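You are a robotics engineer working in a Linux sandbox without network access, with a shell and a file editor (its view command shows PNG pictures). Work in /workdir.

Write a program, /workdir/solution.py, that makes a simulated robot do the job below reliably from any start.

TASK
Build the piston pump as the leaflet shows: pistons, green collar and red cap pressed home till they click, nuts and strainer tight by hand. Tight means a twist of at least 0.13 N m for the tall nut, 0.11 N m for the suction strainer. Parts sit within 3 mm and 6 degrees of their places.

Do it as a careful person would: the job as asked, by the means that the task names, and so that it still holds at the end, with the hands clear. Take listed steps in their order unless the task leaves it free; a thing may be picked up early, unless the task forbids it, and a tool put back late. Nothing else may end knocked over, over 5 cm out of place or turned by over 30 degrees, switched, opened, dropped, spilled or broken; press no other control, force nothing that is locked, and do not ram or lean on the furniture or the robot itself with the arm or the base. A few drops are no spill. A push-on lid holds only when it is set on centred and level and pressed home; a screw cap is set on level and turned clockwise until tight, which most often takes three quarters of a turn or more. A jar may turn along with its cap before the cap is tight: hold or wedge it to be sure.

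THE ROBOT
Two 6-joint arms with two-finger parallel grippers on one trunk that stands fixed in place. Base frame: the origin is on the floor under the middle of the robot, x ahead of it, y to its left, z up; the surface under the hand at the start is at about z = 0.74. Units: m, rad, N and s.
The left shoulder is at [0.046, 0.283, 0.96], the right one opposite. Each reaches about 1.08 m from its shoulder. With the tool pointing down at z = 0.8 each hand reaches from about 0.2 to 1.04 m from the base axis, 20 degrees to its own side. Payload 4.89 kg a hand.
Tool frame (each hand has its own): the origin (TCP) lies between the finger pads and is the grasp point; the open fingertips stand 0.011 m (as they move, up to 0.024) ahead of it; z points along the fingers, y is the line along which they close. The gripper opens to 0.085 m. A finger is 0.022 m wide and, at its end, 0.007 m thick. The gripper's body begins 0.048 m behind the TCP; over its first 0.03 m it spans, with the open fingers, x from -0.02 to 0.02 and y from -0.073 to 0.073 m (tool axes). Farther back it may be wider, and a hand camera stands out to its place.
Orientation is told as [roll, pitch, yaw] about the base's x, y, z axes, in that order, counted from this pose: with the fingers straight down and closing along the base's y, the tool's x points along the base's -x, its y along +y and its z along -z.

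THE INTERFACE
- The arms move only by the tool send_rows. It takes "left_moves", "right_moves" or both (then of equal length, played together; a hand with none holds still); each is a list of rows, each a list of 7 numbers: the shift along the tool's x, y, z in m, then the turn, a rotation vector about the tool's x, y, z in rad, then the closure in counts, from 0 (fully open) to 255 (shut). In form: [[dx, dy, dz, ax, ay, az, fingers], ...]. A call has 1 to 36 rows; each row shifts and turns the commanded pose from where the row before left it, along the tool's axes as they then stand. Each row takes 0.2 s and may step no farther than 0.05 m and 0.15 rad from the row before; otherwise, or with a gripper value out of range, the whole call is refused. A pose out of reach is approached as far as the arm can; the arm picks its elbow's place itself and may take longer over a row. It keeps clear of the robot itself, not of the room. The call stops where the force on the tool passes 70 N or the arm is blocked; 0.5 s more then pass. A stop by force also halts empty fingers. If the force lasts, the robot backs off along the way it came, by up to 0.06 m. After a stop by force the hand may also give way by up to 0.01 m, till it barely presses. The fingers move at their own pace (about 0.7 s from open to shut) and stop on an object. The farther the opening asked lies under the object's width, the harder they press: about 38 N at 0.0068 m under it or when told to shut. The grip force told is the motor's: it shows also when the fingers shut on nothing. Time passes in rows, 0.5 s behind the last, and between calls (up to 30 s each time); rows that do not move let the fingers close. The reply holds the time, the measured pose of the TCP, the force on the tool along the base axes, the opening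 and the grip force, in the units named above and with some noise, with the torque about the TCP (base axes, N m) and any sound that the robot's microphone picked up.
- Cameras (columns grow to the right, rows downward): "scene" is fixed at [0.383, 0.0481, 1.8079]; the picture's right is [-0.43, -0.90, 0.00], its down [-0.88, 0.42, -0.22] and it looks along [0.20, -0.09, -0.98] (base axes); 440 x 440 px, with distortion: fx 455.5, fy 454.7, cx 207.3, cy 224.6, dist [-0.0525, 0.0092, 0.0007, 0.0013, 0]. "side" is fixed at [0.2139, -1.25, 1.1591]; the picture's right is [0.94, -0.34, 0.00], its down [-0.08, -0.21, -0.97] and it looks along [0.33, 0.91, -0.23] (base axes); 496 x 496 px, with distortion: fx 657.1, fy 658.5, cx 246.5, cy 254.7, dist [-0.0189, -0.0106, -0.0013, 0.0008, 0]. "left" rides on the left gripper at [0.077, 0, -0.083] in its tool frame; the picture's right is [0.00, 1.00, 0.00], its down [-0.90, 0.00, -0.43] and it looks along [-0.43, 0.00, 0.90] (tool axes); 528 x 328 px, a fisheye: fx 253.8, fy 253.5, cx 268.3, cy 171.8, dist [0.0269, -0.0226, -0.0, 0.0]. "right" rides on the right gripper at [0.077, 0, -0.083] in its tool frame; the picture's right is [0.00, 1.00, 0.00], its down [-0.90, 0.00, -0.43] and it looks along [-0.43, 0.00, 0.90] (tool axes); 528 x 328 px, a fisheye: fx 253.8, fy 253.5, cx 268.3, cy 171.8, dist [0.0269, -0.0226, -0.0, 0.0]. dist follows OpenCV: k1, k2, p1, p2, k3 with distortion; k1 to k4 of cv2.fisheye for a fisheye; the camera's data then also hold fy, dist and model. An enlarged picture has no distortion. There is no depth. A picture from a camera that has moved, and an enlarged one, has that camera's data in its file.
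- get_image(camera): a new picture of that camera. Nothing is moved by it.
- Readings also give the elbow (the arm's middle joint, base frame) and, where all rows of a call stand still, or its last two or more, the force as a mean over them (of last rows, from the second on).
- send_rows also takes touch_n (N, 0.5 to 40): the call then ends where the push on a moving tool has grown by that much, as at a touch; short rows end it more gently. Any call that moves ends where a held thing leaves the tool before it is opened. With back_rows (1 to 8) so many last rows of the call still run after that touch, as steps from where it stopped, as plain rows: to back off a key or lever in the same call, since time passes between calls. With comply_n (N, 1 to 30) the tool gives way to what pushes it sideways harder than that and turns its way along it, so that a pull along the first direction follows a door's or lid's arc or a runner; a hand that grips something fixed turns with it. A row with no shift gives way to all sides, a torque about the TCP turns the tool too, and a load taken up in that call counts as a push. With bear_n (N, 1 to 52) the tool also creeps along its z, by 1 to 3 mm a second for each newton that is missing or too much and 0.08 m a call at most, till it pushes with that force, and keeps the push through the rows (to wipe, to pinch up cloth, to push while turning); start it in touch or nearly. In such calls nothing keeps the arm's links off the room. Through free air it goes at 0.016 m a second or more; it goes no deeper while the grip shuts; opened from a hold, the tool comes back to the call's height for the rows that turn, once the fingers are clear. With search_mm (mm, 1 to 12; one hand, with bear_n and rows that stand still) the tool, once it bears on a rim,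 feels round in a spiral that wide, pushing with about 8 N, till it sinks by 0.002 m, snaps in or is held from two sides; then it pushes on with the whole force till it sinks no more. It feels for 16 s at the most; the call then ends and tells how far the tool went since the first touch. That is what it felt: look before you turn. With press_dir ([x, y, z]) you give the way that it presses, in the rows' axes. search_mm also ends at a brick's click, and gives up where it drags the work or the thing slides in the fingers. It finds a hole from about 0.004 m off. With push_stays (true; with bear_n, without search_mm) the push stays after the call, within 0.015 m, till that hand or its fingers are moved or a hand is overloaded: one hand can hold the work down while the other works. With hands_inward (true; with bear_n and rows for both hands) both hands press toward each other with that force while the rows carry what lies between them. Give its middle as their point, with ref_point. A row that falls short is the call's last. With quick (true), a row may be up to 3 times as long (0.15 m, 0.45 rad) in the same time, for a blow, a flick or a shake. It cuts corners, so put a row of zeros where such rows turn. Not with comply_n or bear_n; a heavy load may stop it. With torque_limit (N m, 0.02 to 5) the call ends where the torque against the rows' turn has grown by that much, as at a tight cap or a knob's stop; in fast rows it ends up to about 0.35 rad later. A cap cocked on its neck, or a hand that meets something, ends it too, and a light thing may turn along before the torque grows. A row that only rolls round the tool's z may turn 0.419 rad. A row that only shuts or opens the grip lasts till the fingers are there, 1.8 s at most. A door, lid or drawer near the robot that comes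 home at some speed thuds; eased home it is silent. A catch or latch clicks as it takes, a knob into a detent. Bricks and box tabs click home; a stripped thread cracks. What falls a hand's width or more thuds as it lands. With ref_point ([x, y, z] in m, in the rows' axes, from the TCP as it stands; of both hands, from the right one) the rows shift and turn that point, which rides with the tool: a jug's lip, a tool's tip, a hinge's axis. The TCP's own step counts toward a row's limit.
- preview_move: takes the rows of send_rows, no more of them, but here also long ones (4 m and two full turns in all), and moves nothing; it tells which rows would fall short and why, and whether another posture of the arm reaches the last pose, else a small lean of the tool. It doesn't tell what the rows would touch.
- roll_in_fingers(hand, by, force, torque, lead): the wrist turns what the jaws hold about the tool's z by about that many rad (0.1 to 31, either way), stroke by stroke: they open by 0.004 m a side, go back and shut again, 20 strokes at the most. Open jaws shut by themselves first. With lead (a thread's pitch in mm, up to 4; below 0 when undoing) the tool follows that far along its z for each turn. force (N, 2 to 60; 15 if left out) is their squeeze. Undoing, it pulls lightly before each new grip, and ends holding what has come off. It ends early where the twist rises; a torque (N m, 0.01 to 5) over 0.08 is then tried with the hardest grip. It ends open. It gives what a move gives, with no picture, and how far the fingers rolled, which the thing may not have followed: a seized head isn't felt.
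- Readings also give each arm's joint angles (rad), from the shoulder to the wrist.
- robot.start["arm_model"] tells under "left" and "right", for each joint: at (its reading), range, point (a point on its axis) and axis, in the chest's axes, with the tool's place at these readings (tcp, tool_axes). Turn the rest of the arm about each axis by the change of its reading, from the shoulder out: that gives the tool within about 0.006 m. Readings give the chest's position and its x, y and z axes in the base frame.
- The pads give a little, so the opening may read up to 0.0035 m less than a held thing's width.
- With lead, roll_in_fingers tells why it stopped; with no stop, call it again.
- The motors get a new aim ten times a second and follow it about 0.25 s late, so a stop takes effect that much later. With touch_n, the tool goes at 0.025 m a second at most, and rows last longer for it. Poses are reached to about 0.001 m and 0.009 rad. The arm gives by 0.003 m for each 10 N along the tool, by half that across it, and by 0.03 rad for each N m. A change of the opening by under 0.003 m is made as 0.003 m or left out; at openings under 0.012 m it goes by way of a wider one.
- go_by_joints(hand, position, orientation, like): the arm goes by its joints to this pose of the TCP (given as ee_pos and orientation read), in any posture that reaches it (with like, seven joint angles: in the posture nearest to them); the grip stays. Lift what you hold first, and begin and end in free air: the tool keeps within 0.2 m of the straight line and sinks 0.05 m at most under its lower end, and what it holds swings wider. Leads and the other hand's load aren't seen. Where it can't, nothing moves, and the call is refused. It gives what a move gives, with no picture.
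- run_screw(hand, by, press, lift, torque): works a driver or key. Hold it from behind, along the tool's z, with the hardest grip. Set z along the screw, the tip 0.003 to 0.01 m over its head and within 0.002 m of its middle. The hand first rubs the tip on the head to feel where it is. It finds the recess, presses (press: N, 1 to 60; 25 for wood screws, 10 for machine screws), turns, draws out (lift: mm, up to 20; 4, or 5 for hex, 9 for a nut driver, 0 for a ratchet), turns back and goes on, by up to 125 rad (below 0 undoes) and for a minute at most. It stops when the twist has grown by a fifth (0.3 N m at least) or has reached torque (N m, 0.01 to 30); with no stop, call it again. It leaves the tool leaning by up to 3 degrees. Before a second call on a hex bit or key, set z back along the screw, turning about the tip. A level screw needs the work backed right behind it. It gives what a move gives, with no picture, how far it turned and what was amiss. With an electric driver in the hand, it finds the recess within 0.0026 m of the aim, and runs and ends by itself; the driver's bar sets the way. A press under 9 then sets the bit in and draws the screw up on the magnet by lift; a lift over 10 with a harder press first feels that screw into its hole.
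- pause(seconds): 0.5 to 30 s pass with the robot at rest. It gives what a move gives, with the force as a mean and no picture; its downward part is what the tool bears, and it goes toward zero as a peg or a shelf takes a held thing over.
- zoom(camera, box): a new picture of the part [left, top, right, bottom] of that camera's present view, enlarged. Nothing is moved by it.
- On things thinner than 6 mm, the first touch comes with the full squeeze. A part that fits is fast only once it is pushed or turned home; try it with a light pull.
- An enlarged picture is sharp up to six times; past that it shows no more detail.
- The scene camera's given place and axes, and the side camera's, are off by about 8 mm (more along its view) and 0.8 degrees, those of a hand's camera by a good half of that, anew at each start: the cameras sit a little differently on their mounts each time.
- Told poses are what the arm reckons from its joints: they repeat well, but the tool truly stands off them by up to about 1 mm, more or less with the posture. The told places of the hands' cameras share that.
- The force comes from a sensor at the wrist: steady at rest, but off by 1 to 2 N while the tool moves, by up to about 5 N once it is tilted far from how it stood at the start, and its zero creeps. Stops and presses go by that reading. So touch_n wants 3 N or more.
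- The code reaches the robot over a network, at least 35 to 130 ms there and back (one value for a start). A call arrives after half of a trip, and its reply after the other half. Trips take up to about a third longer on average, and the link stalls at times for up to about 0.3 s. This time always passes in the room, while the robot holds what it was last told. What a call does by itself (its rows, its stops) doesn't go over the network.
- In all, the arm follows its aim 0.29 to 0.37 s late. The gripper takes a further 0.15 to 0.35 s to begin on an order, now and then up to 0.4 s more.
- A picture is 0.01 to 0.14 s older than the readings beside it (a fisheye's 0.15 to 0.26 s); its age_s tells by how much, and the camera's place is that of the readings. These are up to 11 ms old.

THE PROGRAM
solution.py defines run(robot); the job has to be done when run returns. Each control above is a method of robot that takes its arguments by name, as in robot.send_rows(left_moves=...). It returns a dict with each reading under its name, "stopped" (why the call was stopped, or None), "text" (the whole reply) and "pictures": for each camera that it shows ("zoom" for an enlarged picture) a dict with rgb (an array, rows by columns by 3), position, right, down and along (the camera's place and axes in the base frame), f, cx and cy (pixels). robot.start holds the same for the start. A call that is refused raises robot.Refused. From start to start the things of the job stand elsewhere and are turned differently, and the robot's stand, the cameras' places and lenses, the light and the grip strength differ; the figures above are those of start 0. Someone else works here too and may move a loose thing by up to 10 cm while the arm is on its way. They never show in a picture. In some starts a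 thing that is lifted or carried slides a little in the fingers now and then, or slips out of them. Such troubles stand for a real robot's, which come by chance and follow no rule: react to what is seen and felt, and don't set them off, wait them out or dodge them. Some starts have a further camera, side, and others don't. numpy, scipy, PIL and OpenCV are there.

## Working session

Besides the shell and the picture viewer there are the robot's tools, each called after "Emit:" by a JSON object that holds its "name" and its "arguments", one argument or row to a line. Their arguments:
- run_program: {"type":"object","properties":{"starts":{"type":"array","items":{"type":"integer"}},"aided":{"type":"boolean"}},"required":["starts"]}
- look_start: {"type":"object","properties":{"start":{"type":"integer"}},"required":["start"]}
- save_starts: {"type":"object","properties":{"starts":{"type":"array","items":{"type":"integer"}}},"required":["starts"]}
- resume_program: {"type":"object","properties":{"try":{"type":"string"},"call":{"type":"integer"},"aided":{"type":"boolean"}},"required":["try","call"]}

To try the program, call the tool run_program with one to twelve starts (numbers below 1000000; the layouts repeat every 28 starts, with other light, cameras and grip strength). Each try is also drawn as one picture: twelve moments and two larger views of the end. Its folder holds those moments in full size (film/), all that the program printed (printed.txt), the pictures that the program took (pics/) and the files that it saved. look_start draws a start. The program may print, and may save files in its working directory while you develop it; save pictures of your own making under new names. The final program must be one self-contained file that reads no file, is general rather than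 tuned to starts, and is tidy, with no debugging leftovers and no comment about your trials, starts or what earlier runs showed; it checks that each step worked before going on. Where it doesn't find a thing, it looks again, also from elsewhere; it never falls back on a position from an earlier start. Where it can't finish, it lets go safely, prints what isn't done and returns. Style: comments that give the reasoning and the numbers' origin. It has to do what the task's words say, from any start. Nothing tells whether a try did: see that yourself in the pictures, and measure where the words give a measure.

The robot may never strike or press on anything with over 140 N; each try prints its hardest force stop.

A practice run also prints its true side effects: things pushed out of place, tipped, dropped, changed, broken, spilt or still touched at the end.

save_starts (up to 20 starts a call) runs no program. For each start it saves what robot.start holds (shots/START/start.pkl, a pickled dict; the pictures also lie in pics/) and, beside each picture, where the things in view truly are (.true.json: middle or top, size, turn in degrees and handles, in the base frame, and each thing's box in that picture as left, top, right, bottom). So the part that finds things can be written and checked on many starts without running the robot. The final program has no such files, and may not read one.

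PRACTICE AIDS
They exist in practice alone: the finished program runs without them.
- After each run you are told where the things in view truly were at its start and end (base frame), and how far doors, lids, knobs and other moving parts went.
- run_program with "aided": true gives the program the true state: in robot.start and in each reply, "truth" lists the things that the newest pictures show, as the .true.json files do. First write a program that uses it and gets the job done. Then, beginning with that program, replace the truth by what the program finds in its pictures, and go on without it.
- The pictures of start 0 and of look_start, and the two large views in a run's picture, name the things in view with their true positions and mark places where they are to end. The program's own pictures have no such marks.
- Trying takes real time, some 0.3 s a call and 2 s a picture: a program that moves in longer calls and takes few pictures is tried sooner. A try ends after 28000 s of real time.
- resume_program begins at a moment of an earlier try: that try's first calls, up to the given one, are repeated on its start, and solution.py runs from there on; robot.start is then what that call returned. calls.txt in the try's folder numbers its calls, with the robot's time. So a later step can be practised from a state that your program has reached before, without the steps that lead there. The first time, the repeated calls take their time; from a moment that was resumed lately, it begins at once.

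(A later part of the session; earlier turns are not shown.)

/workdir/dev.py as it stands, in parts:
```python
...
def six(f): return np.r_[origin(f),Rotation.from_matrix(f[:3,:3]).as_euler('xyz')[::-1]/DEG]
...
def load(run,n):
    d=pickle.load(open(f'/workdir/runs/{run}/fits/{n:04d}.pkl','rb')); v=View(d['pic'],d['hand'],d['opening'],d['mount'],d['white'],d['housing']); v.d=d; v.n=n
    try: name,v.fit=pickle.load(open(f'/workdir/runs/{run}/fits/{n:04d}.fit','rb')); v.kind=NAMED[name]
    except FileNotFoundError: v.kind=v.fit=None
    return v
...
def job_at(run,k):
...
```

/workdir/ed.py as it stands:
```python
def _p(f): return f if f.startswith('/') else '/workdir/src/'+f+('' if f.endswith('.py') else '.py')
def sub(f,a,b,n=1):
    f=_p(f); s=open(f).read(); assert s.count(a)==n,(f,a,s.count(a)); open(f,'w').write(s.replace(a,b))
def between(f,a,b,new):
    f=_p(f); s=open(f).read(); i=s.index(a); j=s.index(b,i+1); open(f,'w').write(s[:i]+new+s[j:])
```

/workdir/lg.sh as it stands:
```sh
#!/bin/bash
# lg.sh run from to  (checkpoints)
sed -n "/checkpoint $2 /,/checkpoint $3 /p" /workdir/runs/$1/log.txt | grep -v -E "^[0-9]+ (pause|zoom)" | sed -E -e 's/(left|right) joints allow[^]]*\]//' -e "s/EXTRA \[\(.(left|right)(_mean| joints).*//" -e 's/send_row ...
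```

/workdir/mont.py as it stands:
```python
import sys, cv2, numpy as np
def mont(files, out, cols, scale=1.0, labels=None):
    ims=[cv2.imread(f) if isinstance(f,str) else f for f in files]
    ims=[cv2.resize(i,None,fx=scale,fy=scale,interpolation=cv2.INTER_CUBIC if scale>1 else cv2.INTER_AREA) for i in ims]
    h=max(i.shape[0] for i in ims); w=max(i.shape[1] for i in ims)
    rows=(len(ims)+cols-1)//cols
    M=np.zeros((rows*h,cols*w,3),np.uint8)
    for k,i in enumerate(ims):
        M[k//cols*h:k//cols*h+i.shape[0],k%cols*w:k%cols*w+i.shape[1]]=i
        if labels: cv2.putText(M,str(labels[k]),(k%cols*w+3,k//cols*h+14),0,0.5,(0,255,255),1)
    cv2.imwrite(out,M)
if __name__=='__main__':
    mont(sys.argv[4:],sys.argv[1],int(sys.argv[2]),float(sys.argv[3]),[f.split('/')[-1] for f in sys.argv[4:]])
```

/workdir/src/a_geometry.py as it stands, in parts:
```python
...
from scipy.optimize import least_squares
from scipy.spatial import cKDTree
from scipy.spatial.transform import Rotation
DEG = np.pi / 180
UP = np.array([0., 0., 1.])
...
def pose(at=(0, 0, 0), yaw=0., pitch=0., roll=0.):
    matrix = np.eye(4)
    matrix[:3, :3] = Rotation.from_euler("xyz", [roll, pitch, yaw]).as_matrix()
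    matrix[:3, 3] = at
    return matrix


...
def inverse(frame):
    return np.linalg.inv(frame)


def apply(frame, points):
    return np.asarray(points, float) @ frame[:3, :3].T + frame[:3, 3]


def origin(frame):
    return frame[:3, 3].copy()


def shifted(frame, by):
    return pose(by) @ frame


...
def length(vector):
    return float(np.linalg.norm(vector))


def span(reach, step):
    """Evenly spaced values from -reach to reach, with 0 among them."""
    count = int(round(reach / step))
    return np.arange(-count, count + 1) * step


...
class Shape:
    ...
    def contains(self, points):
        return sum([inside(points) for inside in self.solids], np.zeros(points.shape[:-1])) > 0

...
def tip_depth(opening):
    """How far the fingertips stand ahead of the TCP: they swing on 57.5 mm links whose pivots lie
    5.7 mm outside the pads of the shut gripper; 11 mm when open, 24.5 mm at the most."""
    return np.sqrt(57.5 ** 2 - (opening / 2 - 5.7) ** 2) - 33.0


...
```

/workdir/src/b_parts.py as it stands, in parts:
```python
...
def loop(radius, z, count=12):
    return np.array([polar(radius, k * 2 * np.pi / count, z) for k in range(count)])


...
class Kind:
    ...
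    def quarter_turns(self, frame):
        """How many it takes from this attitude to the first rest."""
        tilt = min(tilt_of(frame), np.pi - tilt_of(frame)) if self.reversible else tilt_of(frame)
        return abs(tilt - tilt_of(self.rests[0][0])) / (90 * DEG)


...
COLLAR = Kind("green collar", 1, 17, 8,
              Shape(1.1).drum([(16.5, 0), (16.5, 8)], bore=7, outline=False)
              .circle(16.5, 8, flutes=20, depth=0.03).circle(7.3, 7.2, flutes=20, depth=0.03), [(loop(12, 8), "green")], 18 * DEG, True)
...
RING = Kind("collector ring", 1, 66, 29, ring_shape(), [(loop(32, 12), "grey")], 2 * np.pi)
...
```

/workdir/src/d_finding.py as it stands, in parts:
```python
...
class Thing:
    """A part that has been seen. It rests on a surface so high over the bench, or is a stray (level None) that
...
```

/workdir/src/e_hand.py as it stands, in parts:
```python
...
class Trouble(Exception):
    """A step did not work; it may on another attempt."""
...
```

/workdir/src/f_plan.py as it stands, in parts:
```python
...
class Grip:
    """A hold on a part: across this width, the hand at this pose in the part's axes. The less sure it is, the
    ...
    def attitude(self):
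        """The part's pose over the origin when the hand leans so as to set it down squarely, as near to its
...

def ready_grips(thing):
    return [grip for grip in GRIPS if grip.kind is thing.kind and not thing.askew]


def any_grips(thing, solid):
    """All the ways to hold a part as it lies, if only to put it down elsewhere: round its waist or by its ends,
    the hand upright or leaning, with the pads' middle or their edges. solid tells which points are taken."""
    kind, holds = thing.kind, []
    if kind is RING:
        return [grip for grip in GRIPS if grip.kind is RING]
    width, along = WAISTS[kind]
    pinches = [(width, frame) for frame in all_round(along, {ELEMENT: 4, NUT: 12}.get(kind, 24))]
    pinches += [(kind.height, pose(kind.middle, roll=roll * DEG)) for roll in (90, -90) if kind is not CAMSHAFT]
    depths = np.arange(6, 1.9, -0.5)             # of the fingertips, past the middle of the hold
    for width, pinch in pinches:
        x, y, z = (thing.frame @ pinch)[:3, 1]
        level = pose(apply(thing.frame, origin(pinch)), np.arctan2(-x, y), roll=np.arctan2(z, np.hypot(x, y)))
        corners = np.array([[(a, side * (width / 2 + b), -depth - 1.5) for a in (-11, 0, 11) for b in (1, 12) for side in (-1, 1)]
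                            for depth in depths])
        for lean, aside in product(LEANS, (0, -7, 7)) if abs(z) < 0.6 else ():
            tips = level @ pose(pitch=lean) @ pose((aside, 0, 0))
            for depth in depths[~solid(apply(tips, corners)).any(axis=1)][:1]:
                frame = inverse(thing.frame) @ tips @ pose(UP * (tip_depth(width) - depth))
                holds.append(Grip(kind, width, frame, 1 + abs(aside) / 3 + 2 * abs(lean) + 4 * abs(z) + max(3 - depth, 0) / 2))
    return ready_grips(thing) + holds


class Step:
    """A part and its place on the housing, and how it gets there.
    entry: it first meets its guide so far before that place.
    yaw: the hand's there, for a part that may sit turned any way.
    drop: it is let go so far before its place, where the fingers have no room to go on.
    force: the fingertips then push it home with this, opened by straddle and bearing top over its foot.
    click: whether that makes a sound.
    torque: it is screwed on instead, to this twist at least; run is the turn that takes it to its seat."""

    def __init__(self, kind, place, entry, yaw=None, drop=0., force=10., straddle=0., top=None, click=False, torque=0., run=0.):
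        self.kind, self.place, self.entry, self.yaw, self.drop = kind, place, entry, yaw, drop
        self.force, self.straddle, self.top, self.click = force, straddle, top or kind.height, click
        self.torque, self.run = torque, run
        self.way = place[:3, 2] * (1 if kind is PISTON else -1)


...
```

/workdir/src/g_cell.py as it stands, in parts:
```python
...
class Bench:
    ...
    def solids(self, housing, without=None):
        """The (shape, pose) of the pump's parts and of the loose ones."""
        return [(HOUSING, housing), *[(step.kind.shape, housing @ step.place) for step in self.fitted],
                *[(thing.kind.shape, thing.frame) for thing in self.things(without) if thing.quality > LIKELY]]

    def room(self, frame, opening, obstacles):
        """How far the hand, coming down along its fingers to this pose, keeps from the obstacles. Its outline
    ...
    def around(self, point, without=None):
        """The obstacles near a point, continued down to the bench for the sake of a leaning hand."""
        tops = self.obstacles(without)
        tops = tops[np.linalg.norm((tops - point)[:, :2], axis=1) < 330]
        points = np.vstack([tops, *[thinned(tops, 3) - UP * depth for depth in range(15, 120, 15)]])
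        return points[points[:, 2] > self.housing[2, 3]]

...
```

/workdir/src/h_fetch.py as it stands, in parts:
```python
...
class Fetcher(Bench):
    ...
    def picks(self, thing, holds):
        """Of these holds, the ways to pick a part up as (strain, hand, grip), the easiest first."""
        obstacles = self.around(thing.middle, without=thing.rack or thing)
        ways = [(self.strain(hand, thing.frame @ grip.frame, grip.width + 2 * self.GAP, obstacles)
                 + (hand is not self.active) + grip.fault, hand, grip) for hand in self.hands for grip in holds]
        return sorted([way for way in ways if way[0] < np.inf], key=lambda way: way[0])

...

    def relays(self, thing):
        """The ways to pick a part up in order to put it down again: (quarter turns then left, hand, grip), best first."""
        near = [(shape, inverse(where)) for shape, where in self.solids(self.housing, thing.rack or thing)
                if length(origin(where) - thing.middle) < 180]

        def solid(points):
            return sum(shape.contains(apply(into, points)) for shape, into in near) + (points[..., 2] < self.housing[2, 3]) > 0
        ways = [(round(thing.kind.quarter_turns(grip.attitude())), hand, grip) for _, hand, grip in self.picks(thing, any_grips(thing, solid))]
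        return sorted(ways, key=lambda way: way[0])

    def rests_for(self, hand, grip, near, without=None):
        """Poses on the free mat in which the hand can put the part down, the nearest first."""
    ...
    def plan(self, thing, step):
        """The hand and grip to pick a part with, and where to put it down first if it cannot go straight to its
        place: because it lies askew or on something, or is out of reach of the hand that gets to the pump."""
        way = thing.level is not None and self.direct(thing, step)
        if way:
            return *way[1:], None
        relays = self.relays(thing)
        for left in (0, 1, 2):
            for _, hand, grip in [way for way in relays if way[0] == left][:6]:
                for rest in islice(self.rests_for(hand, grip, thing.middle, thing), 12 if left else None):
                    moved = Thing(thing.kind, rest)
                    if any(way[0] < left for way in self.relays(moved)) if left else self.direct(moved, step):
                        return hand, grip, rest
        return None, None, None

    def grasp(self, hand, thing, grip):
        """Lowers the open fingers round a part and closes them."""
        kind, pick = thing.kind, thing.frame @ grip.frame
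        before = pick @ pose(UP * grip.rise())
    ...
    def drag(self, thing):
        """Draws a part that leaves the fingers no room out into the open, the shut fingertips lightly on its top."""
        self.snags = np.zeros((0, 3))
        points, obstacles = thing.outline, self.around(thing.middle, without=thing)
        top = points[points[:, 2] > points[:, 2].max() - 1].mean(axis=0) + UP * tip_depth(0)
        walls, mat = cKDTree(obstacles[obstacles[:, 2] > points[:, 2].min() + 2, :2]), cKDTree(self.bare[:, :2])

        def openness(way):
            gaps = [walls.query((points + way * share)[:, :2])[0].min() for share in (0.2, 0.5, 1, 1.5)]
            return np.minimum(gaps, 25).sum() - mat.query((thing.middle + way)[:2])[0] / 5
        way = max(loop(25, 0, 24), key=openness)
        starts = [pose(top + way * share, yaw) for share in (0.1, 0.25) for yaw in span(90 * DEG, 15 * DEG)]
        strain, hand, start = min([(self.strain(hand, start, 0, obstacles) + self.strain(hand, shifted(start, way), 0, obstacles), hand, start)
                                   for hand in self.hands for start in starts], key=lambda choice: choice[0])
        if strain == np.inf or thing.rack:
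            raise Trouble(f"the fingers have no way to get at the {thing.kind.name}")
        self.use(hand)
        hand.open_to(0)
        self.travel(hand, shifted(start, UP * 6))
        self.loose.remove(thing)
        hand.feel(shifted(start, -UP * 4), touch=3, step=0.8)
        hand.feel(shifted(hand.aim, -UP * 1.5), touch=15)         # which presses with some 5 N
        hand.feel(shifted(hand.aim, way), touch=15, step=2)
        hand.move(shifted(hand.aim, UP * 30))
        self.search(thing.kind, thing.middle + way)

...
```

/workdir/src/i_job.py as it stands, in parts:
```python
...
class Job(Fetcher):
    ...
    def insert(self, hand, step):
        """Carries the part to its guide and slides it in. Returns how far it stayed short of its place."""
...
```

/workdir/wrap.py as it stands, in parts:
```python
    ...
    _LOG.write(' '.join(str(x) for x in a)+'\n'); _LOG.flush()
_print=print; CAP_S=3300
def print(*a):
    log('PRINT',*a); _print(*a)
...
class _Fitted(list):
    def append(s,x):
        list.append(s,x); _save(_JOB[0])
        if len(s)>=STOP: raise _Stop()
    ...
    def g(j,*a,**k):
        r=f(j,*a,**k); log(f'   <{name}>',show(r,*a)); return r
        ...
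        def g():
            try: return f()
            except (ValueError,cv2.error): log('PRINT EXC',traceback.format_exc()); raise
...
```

```bash
cd /workdir && W=230 ./lg.sh 040_start36 9 10 | head -90
```

```text
==== checkpoint 9 call 351 real 844s
352 right=4 c=174 | t593 at[-26.1 0.1 167.4 -0.1 -0.2 -0.2] err[-0.2 0.4 -0.4] F[1.1 0.8 -0.5] Tq[-0.11 0.16 0.] w26.9 f0.0 
353 right=1 c=0 | t594 at[-26.1 0.2 167.5 -0.1 -0.2 -0.2] err[-0.1 0.3 -0.1] F[1.1 0.5 -0.3] Tq[-0.07 0.16 0.01] w85.3 f0.0 
 housing moved [-0.12 -0.03 0.02]
356 right=6 c=0 | t598 at[-8.5 0.3 319.7 -0.1 -0. 0.1] err[-0.5 0.3 -0.3] F[0.8 0.5 -0.1] Tq[-0.06 0.13 0.] w85.3 f0.0 
 <plan> ('green collar', 'right', array([40.5, 0. , -0.]), None)
359 right=17 c=0 | t603 at[-125.2 368.7 88.5 40.4 -0.1 0.2] err[0.1 0.3 0.] F[0.6 0.3 0.2] Tq[-0.02 0.1 0.01] w85.3 f0.0 
 fit@361 green collar q 0.94 in housing [-127.6 369. 0. -5.3 -0. -0.] tilt 0
 <plan> ('green collar', 'right', array([54.95, -0. , -0.]), None)
362 right=1 c=132 | t606 at[-125.3 368.5 88.4 40.4 -0.1 0.2] err[-0. -0. -0.1] F[0.7 0.4 0.4] Tq[-0.04 0.1 0.01] w40.8 f0.0 
363 right=4 c=132 | t608 at[-128.2 369.5 37.3 54.5 0.1 0.2] err[-0.6 0.5 -0.2] F[0.4 -0.1 0.4] Tq[0.02 0.06 0.02] w40.8 f0.2 
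364 right=1 c=132 | t608 at[-128.1 369.5 37.6 54.5 0.1 0.2] err[-0.5 0.5 0.1] F[0.6 0. 0.5] Tq[0.01 0.09 0.01] w40.8 f0.0 
367 right=4 touch_n=5.0 c=132 | t611 at[-127.6 369.5 26.2 54.9 -0.1 -0.2] err[0. 0.5 -0.1] F[0.7 0.3 -0.2] Tq[-0.02 0.09 0.01] w40.8 f0.0 
368 right=1 c=255 | t612 at[-127.5 369.5 26.4 54.9 -0.1 -0.2] err[0.1 0.5 0.1] F[0.6 0. -0.1] Tq[0. 0.09 0.03] w32.6 f31.7 
 <grasp> ('green collar', array([-0.47, 0.08, -26.18, -60.17, 0.21, -0.01]))
369 right=19 c=255 | t616 at[-1. 4.4 143.6 0.8 -0.3 -0.] err[-1.4 4.4 28.4] F[0.8 0.4 0.1] Tq[-0.05 0.11 0.01] w0.0 f19.4 || stopped in row 18: the held thing left the tool EXTRA [('stopped in row 18 (right hand)', 'the held thing
PRINT Attempt 1: the green collar is not in the fingers as it should be.
370 right=3 c=255 | t618 at[-1.1 4.5 143.5 0.7 -0.3 -0.] err[-0.1 0.1 -0.1] F[0.7 0.5 0.1] Tq[-0.07 0.08 0.01] w0.0 f19.4 
371 right=2 c=255 | t619 at[-25.9 -0.1 167.3 -0.2 -0.1 0.2] err[0.1 0.1 -0.5] F[0.9 -0.1 -0.5] Tq[0.01 0.15 0.01] w0.0 f19.1 
372 right=1 c=0 | t621 at[-25.9 -0. 167.3 -0.2 -0. 0.2] err[0. 0.1 0.] F[1.1 0.1 -0.1] Tq[0. 0.17 0.02] w85.3 f0.0 
 housing moved [0.2 0.09 -0.02]
 <on_its_guide> None
375 right=6 c=0 | t624 at[-9.4 4.6 319.8 -0.2 -0. -0.3] err[-0.2 0.3 -0.2] F[0.7 0.2 -0.2] Tq[0.02 0.1 0.] w85.3 f0.0 
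 <survey> (array([-1., 4.]), [])
378 right=1 c=0 | t626 at[-8.6 0.5 320.7 -0.2 -0. -0.2] err[-0.6 0.5 0.7] F[1.1 -0.1 -0.1] Tq[0.01 0.15 0.01] w85.3 f0.0 
 <survey> (array([0, 0]), [])
 arrivals@380 vs 358 [array([298., 338.])]
381 right=5 c=0 | t629 at[-10.7 26.2 191.7 -0.2 0.6 -0.2] err[0.3 0.8 0.6] F[0.4 0.2 0.3] Tq[-0.01 0.06 0.02] w85.3 f0.0 
384 right=15 c=0 | t634 at[9.3 58.9 189.7 -80.1 -2.5 -0.1] err[-0.1 0.1 0.1] F[0.7 0.1 -0.4] Tq[-0.01 0.11 0.01] w85.3 f0.0 
387 right=29 c=0 | t642 at[10. -6.9 189.2 79.7 -2.6 -0.] err[0.2 0.5 -0.4] F[1.2 0.3 0.] Tq[-0.02 0.16 0.02] w85.3 f0.1 
 STRAY@[383, 386, 389] green collar 6s q 0.83 middle [22.8 26.7 47.7] tilt 36
 <plan> ('green collar', None, None, None)
PRINT Attempt 2: the fingers have no way to get at the green collar.
390 right=1 c=0 | t650 at[10. -6.9 189.2 79.7 -2.6 -0.] err[0.2 0.5 -0.4] F[0.9 0.2 0.] Tq[-0.01 0.12 0.02] w85.3 f0.1 
 <plan> ('green collar', None, None, None)
PRINT Attempt 3: the fingers have no way to get at the green collar.
391 right=1 c=0 | t652 at[10. -7.8 190.1 79.7 -2.7 -0.] err[0.2 -0.4 0.5] F[1.1 0.2 -0.3] Tq[0. 0.15 0.03] w85.3 f0.0 
 <plan> ('green collar', None, None, None)
PRINT Attempt 4: the fingers have no way to get at the green collar.
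392 right=1 c=0 | t653 at[10. -7.5 189.9 79.7 -2.6 -0.] err[0.2 -0.1 0.3] F[0.8 0.2 -0.3] Tq[-0.01 0.11 0.02] w85.3 f0.1 
 <plan> ('green collar', None, None, None)
PRINT Attempt 5: the fingers have no way to get at the green collar.
393 right=1 c=0 | t654 at[10. -7.5 189.9 79.7 -2.6 -0.] err[0.2 -0.1 0.3] F[1.1 0.3 -0.2] Tq[-0.03 0.16 0.02] w85.3 f0.1 
 <plan> ('green collar', None, None, None)
PRINT Attempt 6: the fingers have no way to get at the green collar.
394 right=1 c=0 | t655 at[10. -7.5 189.9 79.7 -2.6 -0.] err[0.2 -0.1 0.3] F[0.9 0.2 -0.4] Tq[-0.01 0.12 0.02] w85.3 f0.0 
 <plan> ('green collar', None, None, None)
PRINT Attempt 7: the fingers have no way to get at the green collar.
395 right=1 c=0 | t656 at[10. -7.5 189.9 79.7 -2.6 -0.] err[0.2 -0.1 0.3] F[1.1 0.2 -0.3] Tq[-0.01 0.15 0.03] w85.3 f0.1 
 <plan> ('green collar', None, None, None)
PRINT Attempt 8: the fingers have no way to get at the green collar.
396 right=1 c=0 | t658 at[9.9 -7.5 189.2 79.7 -2.6 -0.] err[0.1 -0.1 -0.4] F[0.9 0.1 -0.3] Tq[-0.01 0.13 0.01] w85.3 f0.1 
 <plan> ('green collar', None, None, None)
PRINT Attempt 9: the fingers have no way to get at the green collar.
397 right=1 c=0 | t659 at[9.9 -7.5 189.2 79.7 -2.6 -0.] err[0.1 -0.1 -0.4] F[1. 0.3 -0.2] Tq[-0.04 0.15 0.01] w85.3 f0.0 
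 <plan> ('green collar', None, None, None)
PRINT Attempt 10: the fingers have no way to get at the green collar.
PRINT Given up: the fingers have no way to get at the green collar.
398 right=1 c=0 | t660 at[9.9 -7.5 189.2 79.7 -2.6 -0.] err[0.1 -0.1 -0.4] F[1.2 0.1 -0.2] Tq[0. 0.18 0.01] w85.3 f0.0 
399 right=18 c=0 | t664 at[-184. -484.2 312.1 -0.2 -0.1 -0.3] err[0.9 0.2 1.5] F[0.8 0.9 -0.1] Tq[-0.11 0.11 0.01] w85.3 f0.1 
PRINT Not done: green collar, transfer tube, transfer tube, transfer tube, collector ring, tall nut, tall nut, tall nut, red cap, suction strainer.
```

View /workdir/runs/040_start36/film.png

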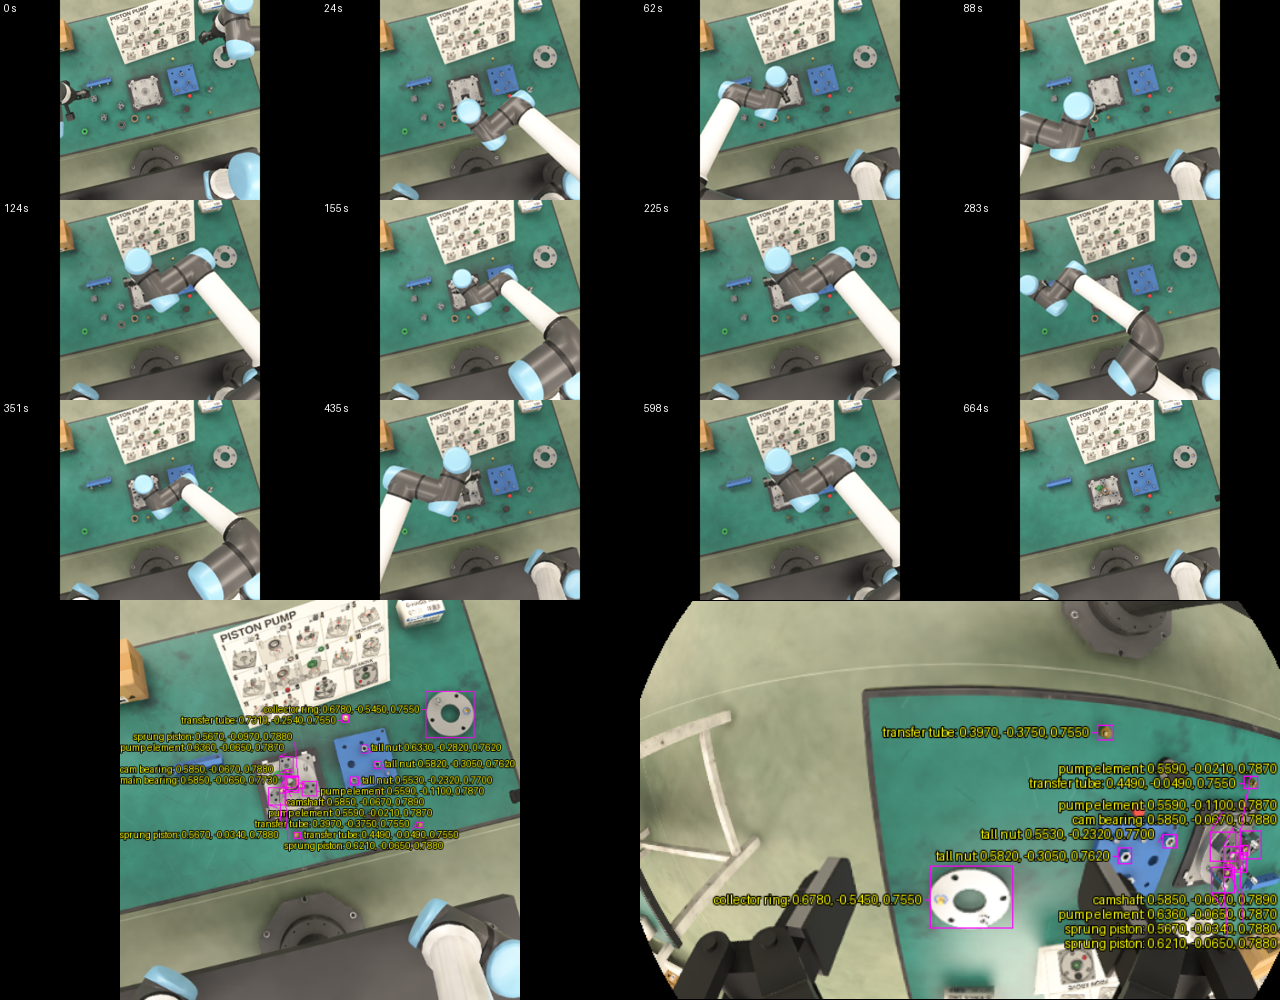

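```bash
cd /workdir && sed -i 's/CAP_S=3300/CAP_S=6000/' wrap.py && cat t43.py && cat dev.py && python3 t43.py 040_start36 383 386 389 374
```

```text
from dev import *
import sys
run=sys.argv[1]; ims=[load(run,int(n)).rgb[...,::-1].astype(np.uint8) for n in sys.argv[2:]]
ims=[cv2.resize(i,(440,440),interpolation=cv2.INTER_AREA) for i in ims]
while len(ims)%3: ims.append(np.zeros_like(ims[0]))
cv2.imwrite('v/t43.png',np.vstack([np.hstack(ims[i:i+3]) for i in range(0,len(ims),3)]))
import glob,pickle,time,cv2,numpy as np
from mont import mont
np.set_printoptions(suppress=True,linewidth=170,precision=2)
exec(''.join(open(f).read() for f in sorted(glob.glob('/workdir/src/[a-z]_*.py'))))
def over(view,shape,frame,others=(),scale=1,im=None,col=(0,0,255)):
    if im is None: im=cv2.resize(view.rgb.astype(np.uint8)[...,::-1],None,fx=scale,fy=scale,interpolation=cv2.INTER_CUBIC)
    P,_=shape.seen(frame,view,others)
    for u in (view.project(apply(frame,P))+.5)*scale-.5: cv2.circle(im,(int(u[0]*16),int(u[1]*16)),14,col,-1,cv2.LINE_AA,4)
    return im
def hpose(r,h):
    o=r[h+'_orientation']; return pose(np.array(r[h+'_ee_pos'])*1e3,o[2],o[1],o[0])
def mkview(i,*a): return View(i[3],hpose(i[2],i[1]),i[2][i[1]+'_grip_width']*1e3,*a)
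def six(f): return np.r_[origin(f),Rotation.from_matrix(f[:3,:3]).as_euler('xyz')[::-1]/DEG]
NAMED={k.name:k for k in KINDS}
def load(run,n):
    d=pickle.load(open(f'/workdir/runs/{run}/fits/{n:04d}.pkl','rb')); v=View(d['pic'],d['hand'],d['opening'],d['mount'],d['white'],d['housing']); v.d=d; v.n=n
    try: name,v.fit=pickle.load(open(f'/workdir/runs/{run}/fits/{n:04d}.fit','rb')); v.kind=NAMED[name]
    except FileNotFoundError: v.kind=v.fit=None
    return v
def views(run):
    return [load(run,int(f[-8:-4])) for f in sorted(glob.glob(f'/workdir/runs/{run}/fits/*.pkl'))]
import io
def job_at(run,k):
    class R:
        Refused=Exception
        start=pickle.load(open('/workdir/shots/0/start.pkl','rb'))
    j=Job(R()); steps=leaflet()
    class U(pickle.Unpickler):
        def persistent_load(s,p):
            if p[0]=='kind': return NAMED[p[1]]
            if p[0]=='step': return steps[p[1]]
            if p[0]=='view': v=View(*p[1:7]); v.n=p[7]; return v
            if p[0]=='hand': return j.hands[p[1]]
            o=object.__new__(globals()[p[0]]); o.__dict__.update(p[1]); return o
    st=U(io.BytesIO(pickle.load(open(f'/workdir/runs/{run}/state{k:02d}.pkl','rb'))['blob'])).load()
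    j.fitted=steps[:st['fitted']]; j.__dict__.update(st['rest'])
    for h,d in zip(j.hands,st['hands']): h.__dict__.update(d)
    if isinstance(j.slots,list): j.slots={int(round(s[1,3])) for s in j.slots}
    return j,steps
```

View /workdir/v/t43.png

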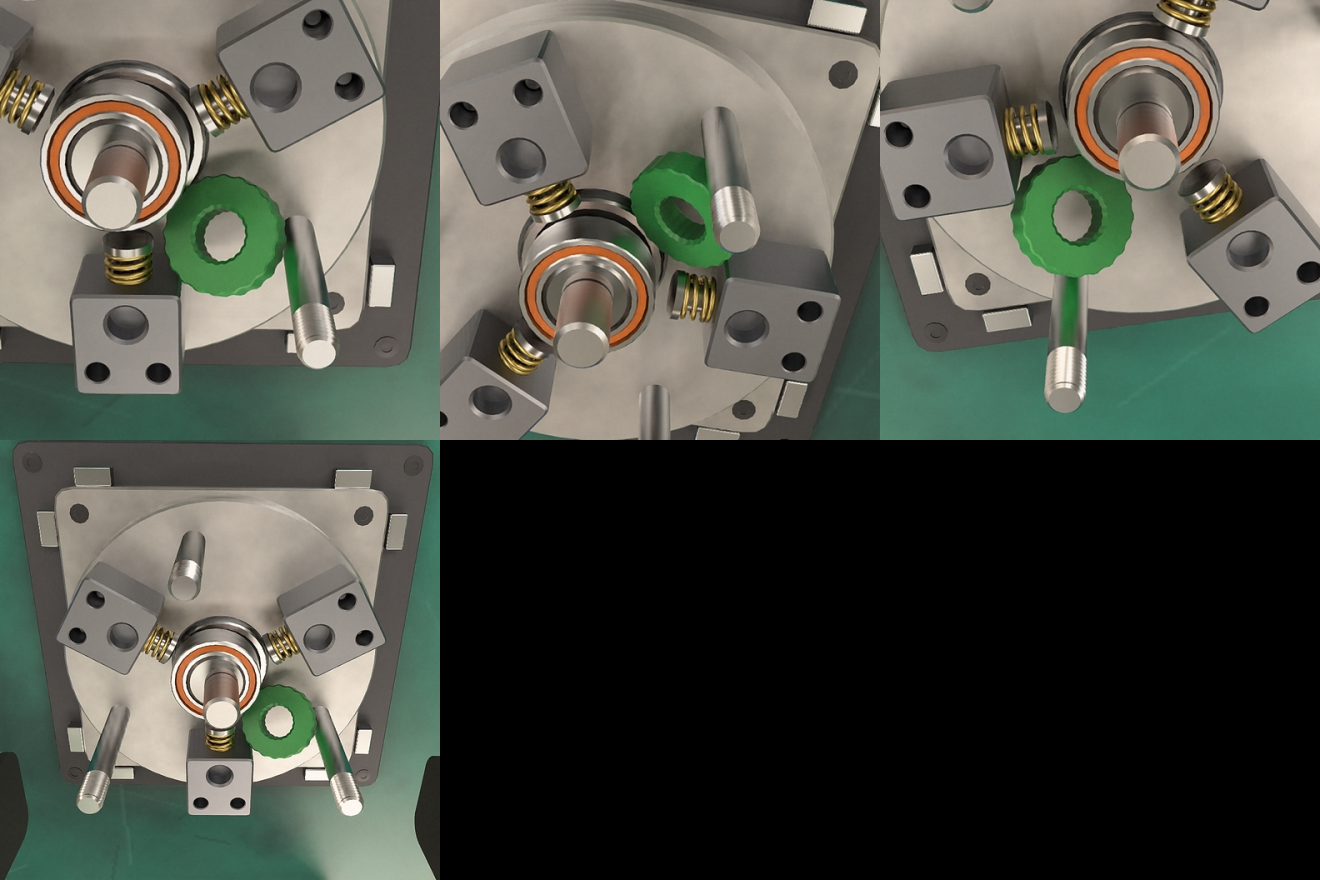

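```bash
cd /workdir && for f in runs/0[2-4]*/log.txt; do grep -H -B1 "is not in the fingers" $f | grep -E "left the tool|w0\.0" | sed -E 's/runs\/([^/]*)\/log.txt[-:]/\1 /; s/err.*w([0-9.]+) f[0-9.]+/w\1/; s/EXTRA.*//; s/ +/ /g' | cut -c1-170; done
```

```text
023_start29 166 right=11 c=255 | t304 at[ 11.8 258.2 145.2 -3.1 10.1 -0.1] w0.0 || stopped in row 7 (right hand): the held thing left the tool; the commanded pose is now 
023_start29 167 right=19 c=255 | t308 at[ 112.6 -202.9 109.1 0.1 0.2 0.1] w0.0 || 
023_start29 168 right=23 c=255 | t314 at[-158. 287.9 85.8 31.7 0. -0.3] w0.0 || 
023_start29 169 right=10 c=255 | t317 at[108.4 238.3 181.8 0.1 0. 0. ] w0.0 || 
023_start29 170 right=1 c=255 | t318 at[107.9 238.1 181.5 0.1 0. 0.1] w0.0 || 
023_start29 171 right=17 c=255 | t322 at[ 112.7 -203. 109.6 0.1 0.1 0.1] w0.0 || 
023_start29 172 right=6 c=255 | t324 at[ 48.7 -254.1 107.6 -31. -0.2 -0.1] w0.0 || 
023_start29 173 right=15 c=255 | t328 at[-132.8 4.7 93.8 -0.3 0. 0.3] w0.0 || 
023_start29 174 right=15 c=255 | t332 at[-236. -333. 311.4 -0.3 0.1 -0. ] w0.0 || 
024_start0 96 left=12 c=255 | t181 at[ 35.3 168.9 147.1 4.6 -0.1 0.2] w0.0 || stopped in row 5 (left hand): the held thing left the tool; the commanded pose is now the me
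024_start39 144 right=34 c=255 | t266 at[ 3.1 169.7 146.4 56.8 -0.1 0.1] w0.0 || heard: thud / stopped in row 17 (right hand): the held thing left the tool; the commanded
024_start39 263 right=36 c=255 | t478 at[-185.5 -34.7 177.7 -173.8 0.2 0. ] w0.0 || stopped in row 4 (right hand): the held thing left the tool; the commanded pose is now
024_start39 842 right=34 c=255 | t1741 at[112.8 2.5 163.8 77.7 0. 0. ] w0.0 || stopped in row 18 (right hand): the held thing left the tool; the commanded pose is now the
026_start49 100 left=18 c=255 | t192 at[ -9.7 217.4 142.4 0.2 -0.1 0.2] w19.2 || heard: thud / stopped in row 9 (left hand): the held thing left the tool; the commanded p
026_start49 115 left=17 c=255 | t213 at[ -5.7 106.9 143.4 0.2 0.2 0.1] w0.0 || heard: thud / stopped in row 10 (left hand): the held thing left the tool; the commanded po
026_start49 421 left=29 c=255 | t721 at[ 60.9 188. 143.6 -0.4 -17.1 0.1] w0.0 || stopped in row 5 (left hand): the held thing left the tool; the commanded pose is now the
026_start49 488 right=11 c=255 | t841 at[-139.8 3.1 143.4 23.5 0.1 -0. ] w0.0 || heard: thud / stopped in row 6 (right hand): the held thing left the tool; the commanded 
028_start37 204 right=1 c=255 | t420 at[ 271.7 -216.8 31.3 3.6 -28. 0. ] w0.0 || 
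032_start53 443 right=23 c=255 | t665 at[ 29. -511.7 157.5 67.8 0.1 -0. ] w22.8 || stopped in row 5 (right hand): the held thing left the tool; the commanded pose is now 
034_start81 304 right=19 c=255 | t545 at[-28.6 400.2 143.7 44.5 0. 0.2] w7.6 || stopped in row 5 (right hand): the held thing left the tool; the commanded pose is now the
034_start81 342 left=18 c=255 | t622 at[ -2.8 98.4 144.5 -0.3 -0.2 0.4] w0.0 || heard: thud / stopped in row 13 (left hand): the held thing left the tool; the commanded p
034_start81 555 left=1 c=255 | t1058 at[-83.8 -28.6 99.7 -8. -26.9 16.8] w0.0 || 
035_start51 215 right=29 c=255 | t364 at[ 60.8 230.4 142.8 2. -17. 0.1] w0.0 || heard: thud / stopped in row 6 (right hand): the held thing left the tool; the commanded p
035_start55 77 right=14 c=255 | t145 at[-78.1 111.6 140.9 11.3 0. 0.3] w0.0 || stopped in row 7 (right hand): the held thing left the tool; the commanded pose is now the 
036_start35 216 right=29 c=255 | t356 at[ 61.3 234.8 139.9 0.1 -16.9 -0. ] w0.0 || stopped in row 4 (right hand): the held thing left the tool; the commanded pose is now 
038_start35 231 left=1 c=255 | t409 at[ 71.7 251.9 34.8 42. -0.1 -0.4] w0.0 || 
038_start35 250 left=29 c=255 | t440 at[ 6. 31. 147.2 108.3 -14.3 -12.4] w0.0 || heard: thud / stopped in row 23 (left hand): the held thing left the tool; the commanded 
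040_start36 229 right=29 c=255 | t375 at[ 62.1 233.4 142.9 0.7 -16.9 -0. ] w0.0 || stopped in row 6 (right hand): the held thing left the tool; the commanded pose is now 
040_start36 369 right=19 c=255 | t616 at[ -1. 4.4 143.6 0.8 -0.3 -0. ] w0.0 || stopped in row 18 (right hand): the held thing left the tool; the commanded pose is now the
```

```bash
cd /workdir && cat > t50.py <<'EOF'
from dev import *
j,steps=job_at('040_start36',9); v=load('040_start36',383)
for h in j.hands: h.aim=h.pose
j.loose=[t for t in j.loose if t.kind is not COLLAR]
th=Thing(COLLAR,v.fit,1.,None); j.loose.append(th); H=j.housing
print(six(inverse(H)@th.frame), th.middle-origin(H), th.frame[:3,2])
obs=j.around(th.middle,without=th)
near=[(s,inverse(w)) for s,w in j.solids(H,th) if length(origin(w)-th.middle)<180]
solid=lambda p: sum(s.contains(apply(i,p)) for s,i in near)+(p[...,2]<H[2,3])>0
P=th.outline
res=[]
for gap in (4,2.5):
  j.GAP=gap
  for yaw in np.arange(-180,180,7.5):
    for lean in (0,-14,14,-28,25):
      for roll in (0,-12,12):
        R=pose(th.middle,yaw*DEG,roll=roll*DEG)@pose(pitch=lean*DEG)
        q=apply(inverse(R),P); a,b=q[q[:,1].argmin()],q[q[:,1].argmax()]; w=b[1]-a[1]
        for aside in (0,-3.5,3.5,-7,7):
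            low=min(a[2],b[2])-2
            tips=R@pose((aside,(a[1]+b[1])/2,low)); f=tips@pose(UP*tip_depth(w+2*gap))
            r=j.room(f,w+2*gap,obs)
            res.append((r,gap,yaw,lean,roll,aside,round(w,1),round(tips[2,3]-H[2,3],1),round(np.degrees(np.arctan2(abs(a[2]-b[2]),w)))))
res.sort(reverse=True)
for r in res[:25]: print(np.round(r,1))
EOF
time python3 t50.py
```

```text
[  24.9    28.     44.46 -142.     35.7     1.7 ] [22.91 26.73 47.71] [-0.48 -0.34  0.81]
[  1.3   2.5  82.5 -14.    0.    7.   29.8  44.3  24. ]
[  1.3   2.5 -97.5  14.    0.   -7.   29.8  44.3  24. ]
[  1.3   4.   82.5 -14.    0.    7.   29.8  44.3  24. ]
[  1.3   4.  -97.5  14.    0.   -7.   29.8  44.3  24. ]
[  0.5   2.5  82.5 -14.  -12.    7.   31.6  47.4  13. ]
[  0.5   2.5 -97.5  14.   12.   -7.   31.6  47.4  13. ]
[  0.2   4.   90.  -14.   12.    7.   25.4  41.4  38. ]
[  0.2   2.5  90.  -14.   12.    7.   25.4  41.4  38. ]
[  0.2   4.  -90.   14.  -12.   -7.   25.4  41.4  38. ]
[  0.2   2.5 -90.   14.  -12.   -7.   25.4  41.4  38. ]
[ -0.    2.5  75.  -14.  -12.    7.   32.3  48.   11. ]
[  -0.     2.5 -105.    14.    12.    -7.    32.3   48.    11. ]
[ -0.4   4.   75.  -14.  -12.    7.   32.3  48.   11. ]
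[  -0.4    4.  -105.    14.    12.    -7.    32.3   48.    11. ]
[ -0.9   2.5  75.  -14.    0.    7.   30.5  44.8  22. ]
[  -0.9    2.5 -105.    14.     0.    -7.    30.5   44.8   22. ]
[ -1.    4.   82.5 -14.  -12.    7.   31.6  47.4  13. ]
[ -1.    4.  -97.5  14.   12.   -7.   31.6  47.4  13. ]
[ -1.1   4.   90.  -14.    0.    7.   28.8  43.1  29. ]
[ -1.1   2.5  90.  -14.    0.    7.   28.8  43.1  29. ]
[ -1.1   4.  -90.   14.    0.   -7.   28.8  43.1  29. ]
[ -1.1   2.5 -90.   14.    0.   -7.   28.8  43.1  29. ]
[ -1.4   4.   75.  -14.    0.    7.   30.5  44.8  22. ]
[  -1.4    4.  -105.    14.     0.    -7.    30.5   44.8   22. ]
[ -1.8   2.5  67.5 -14.  -12.    7.   32.5  48.5   9. ]
real	0m2.955s
user	0m3.059s
sys	0m0.075s
```

```bash
cd /workdir && cat > /tmp/e2.py <<'EOF'
import sys; sys.path.insert(0,'/workdir')
from ed import *
sub('f_plan','''

class Step:
''','''

def snatches(thing):
    """Holds of any sort on a part in a tight spot: wherever the pads would meet it at two places that face
    each other within the cone of their friction."""
    kind, holds = thing.kind, []
    across = span(kind.radius + 1, 1.2)
    body = np.array(list(product(across, across, np.arange(0.4, kind.height, 1.2))))
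    body = body[kind.shape.contains(body)]
    body = apply(thing.frame, body[ConvexHull(body).vertices])
    for yaw, lean, roll in product(span(np.pi, 7.5 * DEG)[1:], span(28 * DEG, 14 * DEG), span(12 * DEG, 12 * DEG)):
        frame = pose(thing.middle, yaw, roll=roll) @ pose(pitch=lean)
        points = apply(inverse(frame), body)
        near, far = points[:, 1].min(), points[:, 1].max()
        sides = points[points[:, 1] < near + 0.7][:, ::2], points[points[:, 1] > far - 0.7][:, ::2]
        # In x and z, both sides reach from the higher of their lows to the lower of their highs.
        low, high = np.max([side.min(axis=0) for side in sides], axis=0), np.min([side.max(axis=0) for side in sides], axis=0)
        width, skew = far - near + 1, length(np.maximum(low - high, 0)) / (far - near)
        for aside in span(7, 3.5) if skew < 0.5 and width < 70 else ():
            if low[0] - 9 < aside < high[0] + 9:
                tips = frame @ pose((aside, (near + far) / 2, high[1] - np.clip(high[1] - low[1], 2.5, 6)))
                fault = 6 * skew + abs(aside) / 5 + 2 * abs(lean) + 4 * abs(roll)
                holds.append(Grip(kind, width, inverse(thing.frame) @ tips @ pose(UP * tip_depth(width)), fault))
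    return holds


class Step:
''')
sub('a_geometry','from scipy.spatial import cKDTree','from scipy.spatial import ConvexHull, cKDTree')
sub('h_fetch','''                        return hand, grip, rest
        return None, None, None
''','''                        return hand, grip, rest
        for _, hand, grip in self.picks(thing, snatches(thing))[:20] if thing.kind is not RING and not thing.rack else ():
            for rest in self.rests_for(hand, grip, thing.middle, thing):
                return hand, grip, rest
        return None, None, None
''')
EOF
python3 /tmp/e2.py && cat > t50.py <<'EOF'
from dev import *
j,steps=job_at('040_start36',9); v=load('040_start36',383)
for h in j.hands: h.aim=h.pose
j.loose=[t for t in j.loose if t.kind is not COLLAR]
th=Thing(COLLAR,v.fit,1.,None); j.loose.append(th); H=j.housing
t0=time.time(); S=snatches(th); print(len(S),time.time()-t0)
obs=j.around(th.middle,without=th)
r=sorted([(j.room(th.frame@g.frame,g.width+8,obs),i) for i,g in enumerate(S)],reverse=True)
for a,i in r[:10]: print(round(a,1),six(inverse(H)@th.frame@S[i].frame),round(S[i].width,1),round(S[i].fault,1))
t0=time.time(); h,g,rest=j.plan(th,steps[9]); print(time.time()-t0)
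if h: print(h.side,six(inverse(H)@th.frame@g.frame),g.width,six(inverse(H)@rest),six(inverse(H)@rest@g.frame))
EOF
python3 t50.py
```

```text
3266 0.16995859146118164
0.8 [ 23.31  29.01  67.12  82.32 -14.    -0.  ] 33.2 2.9
0.8 [ 23.31  29.01  67.12 -97.68  14.     0.  ] 33.2 2.9
0.2 [ 26.38  29.81  63.62 -93.15  13.69 -12.36] 30.5 5.2
0.2 [ 26.38  29.81  63.62  86.85 -13.69  12.36] 30.5 5.2
-0.5 [ 18.97  29.49  69.44  77.79 -13.69 -12.36] 34.0 2.7
-0.5 [  18.97   29.49   69.44 -102.21   13.69   12.36] 34.0 2.7
-1.1 [ 23.    29.4   65.63 -90.18  14.     0.  ] 32.8 3.5
-1.1 [ 23.    29.4   65.63  89.82 -14.    -0.  ] 32.8 3.5
-1.2 [ 18.8   29.09  68.77 -94.71  13.69  12.36] 34.0 2.9
-1.2 [ 18.8   29.09  68.77  85.29 -13.69 -12.36] 34.0 2.9
3.9932756423950195
right [ 23.31  29.01  67.12  82.32 -14.    -0.  ] 33.2156505587277 [ 18.03 153.49   0.39 173.73  15.62  20.27] [ 26.42 160.27  20.4   29.82  12.04  -0.  ]
```

```bash
cd /workdir && cat > /tmp/e3.py <<'EOF'
import sys; sys.path.insert(0,'/workdir')
from ed import *
sub('f_plan','def snatches(thing):','def snatches(thing, solid):')
sub('f_plan','''            if low[0] - 9 < aside < high[0] + 9:
                tips = frame @ pose((aside, (near + far) / 2, high[1] - np.clip(high[1] - low[1], 2.5, 6)))
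                fault''','''            tips = frame @ pose((aside, (near + far) / 2, high[1] - np.clip(high[1] - low[1], 2.5, 5)))
            if low[0] - 9 < aside < high[0] + 9 and not solid(apply(tips, tip_corners(width, 0))).any():
                fault''')
sub('f_plan','''        corners = np.array([[(a, side * (width / 2 + b), -depth - 1.5) for a in (-11, 0, 11) for b in (1, 12) for side in (-1, 1)]
                            for depth in depths])
''','''        corners = np.array([tip_corners(width, depth + 1.5) for depth in depths])
''')
sub('f_plan','''def ready_grips(thing):''','''def tip_corners(width, depth):
    """Where the fingertips pass as they close on something so wide, so deep under the origin."""
    return [(x, side * (width / 2 + y), -depth) for x in (-11, 0, 11) for y in (1, 12) for side in (-1, 1)]


def ready_grips(thing):''')
sub('h_fetch','''    def relays(self, thing):
        """The ways to pick a part up in order to put it down again: (quarter turns then left, hand, grip), best first."""
        near = [(shape, inverse(where)) for shape, where in self.solids(self.housing, thing.rack or thing)
                if length(origin(where) - thing.middle) < 180]

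        def solid(points):
            return sum(shape.contains(apply(into, points)) for shape, into in near) + (points[..., 2] < self.housing[2, 3]) > 0
        ways = [(round(thing.kind.quarter_turns(grip.attitude())), hand, grip) for _, hand, grip in self.picks(thing, any_grips(thing, solid))]
        return sorted(ways, key=lambda way: way[0])
''','''    def solid_around(self, thing):
        """A test of which points lie in the bench or in one of this thing's neighbours."""
        near = [(shape, inverse(where)) for shape, where in self.solids(self.housing, thing.rack or thing)
                if length(origin(where) - thing.middle) < 180]
        return lambda points: sum(shape.contains(apply(into, points)) for shape, into in near) + (points[..., 2] < self.housing[2, 3]) > 0

    def relays(self, thing):
        """The ways to pick a part up in order to put it down again: (quarter turns then left, hand, grip), best first."""
        picks = self.picks(thing, any_grips(thing, self.solid_around(thing)))
        return sorted([(round(thing.kind.quarter_turns(grip.attitude())), hand, grip) for _, hand, grip in picks], key=lambda way: way[0])
''')
sub('h_fetch','''        for _, hand, grip in self.picks(thing, snatches(thing))[:20] if thing.kind is not RING and not thing.rack else ():
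            for rest in self.rests_for(hand, grip, thing.middle, thing):
                return hand, grip, rest
''','''        if thing.kind is not RING and not thing.rack:             # out into the open, however it comes to lie there
            for _, hand, grip in self.picks(thing, snatches(thing, self.solid_around(thing)))[:20]:
                for rest in self.rests_for(hand, grip, thing.middle, thing):
                    return hand, grip, rest
''')
sub('h_fetch','''        way = max(loop(25, 0, 24), key=openness)
        starts = [pose(top + way * share, yaw) for share in (0.1, 0.25) for yaw in span(90 * DEG, 15 * DEG)]
        strain, hand, start = min([(self.strain(hand, start, 0, obstacles) + self.strain(hand, shifted(start, way), 0, obstacles), hand, start)
                                   for hand in self.hands for start in starts], key=lambda choice: choice[0])
        if strain == np.inf or thing.rack:
            raise Trouble(f"the fingers have no way to get at the {thing.kind.name}")
''','''        for way in sorted(loop(25, 0, 24), key=openness)[:11:-1]:
            starts = [pose(top + way * share, yaw) for share in (0.1, 0.25) for yaw in span(90 * DEG, 15 * DEG)]
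            strain, hand, start = min([(sum(self.strain(hand, shifted(start, way * share), 0, obstacles) for share in (0, 0.5, 1)), hand, start)
                                       for hand in self.hands for start in starts], key=lambda choice: choice[0])
            if strain < np.inf and not thing.rack:
                break
        else:
            raise Trouble(f"the fingers have no way to get at the {thing.kind.name}")
''')
EOF
python3 /tmp/e3.py && sed -i 's/S=snatches(th)/S=snatches(th,j.solid_around(th))/' t50.py && python3 t50.py | tail -3 && cat x_mid.py x_drop.py; cat x_p.py; sed -n 365,372p runs/040_start36/calls.txt | cut -c1-150
```

```text
-1.9 [  23.58   28.84   67.59 -105.18   14.      0.  ] 33.4 2.7
1.5928606986999512
right [ 23.31  29.01  67.12  82.32 -14.    -0.  ] 33.2156505587277 [ 18.03 153.49   0.39 173.73  15.62  20.27] [ 26.42 160.27  20.4   29.82  12.04  -0.  ]

_fit=Job.fit; _once=[]
def _f(j,step):
    if not _once:
        _once.append(1); h=j.active; h.closure=255; h.load=None; h.send([h.row()]); h.aim=h.pose; h.arrivals=0; h.clear=None; MID(j)
        raise Trouble('resumed')
    return _fit(j,step)
Job.fit=_f
_trace(Job,'drag',lambda r,t:(t.kind.name,np.round(t.middle-origin(_JOB[0].housing))))

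def _drop(j,hand,rng,target=None):
    g=hand.load; here=origin(hand.aim); H=origin(j.housing)
    if target is None:
        top=shifted(hand.aim,UP*(H[2]+rng.uniform(115,140)-here[2])); hand.move(top)
        way=(H-here)*[1,1,0]; d=length(way); way=way/d*np.clip(d-130,0,220)
        goal=hand.within_reach(shifted(top,way)@pose(pitch=rng.uniform(-28,28)*DEG*(tilt_of(top)<.1)))
        rows=hand.rows_to(goal,45,eased=True); hand.load=None; hand.finger_rows(g.width+14)
        for r in rows[max(len(rows)//2-1,0):]: r[6]=hand.closure
        hand.send(rows+[hand.row()]*3)
    else:
        j.travel(hand,pose(H+target,yaw_of(hand.aim),rng.uniform(-20,20)*DEG)); hand.load=None; hand.open_to(g.width+14); hand.send([hand.row()]*3)
    hand.open_to(0); hand.load=g; hand.clear=None
    log('#### DROPPED',g.kind.name,np.round(origin(hand.pose)-H)); raise Trouble('test drop')
def _build(j):
    j.calibrate(); j.take_stock(); st={}; rng=np.random.default_rng(int(j.housing[0,3]*10)+SEED)
    for s in leaflet(): st.setdefault(s.kind,s)
    known=Bench.known; hide=[]
    def kn(j,k):
        r=known(j,k)
        return [t for t in r if not t.rack and all(length(t.middle-p)>9 for p in hide)] if hide and sys._getframe(1).f_code.co_name=='fetch' else r
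    Bench.known=kn
    for name in ORDER:
        kind=NAMED[name]; step=st[kind]; done=[]; hide.clear(); t0=time.time()
        def action():
            hand=j.fetch(step)
            if not done:
                done.append(1); hide.extend([t.middle for t in known(j,kind)]+[np.zeros(3)]); _drop(j,hand,rng)
            log('#### READY',name,round(time.time()-t0),'s'); j.clear_hand()
        try: j.persist(action,lambda:j.recover(step))
        except (Trouble,Hopeless) as t: print('#### FAILED',name,t); j.clear_hand()
        except Exception: log(traceback.format_exc()); print('#### CRASH',name); j.clear_hand()
Job.build=_build
import sys

def MID(j): j.slots={46}
365 609.5 s pause
366 609.5 s zoom
367 611.1 s send_rows
368 612.4 s send_rows
369 616.4 s send_rows
370 617.7 s send_rows
371 618.9 s send_rows
372 620.6 s send_rows
```

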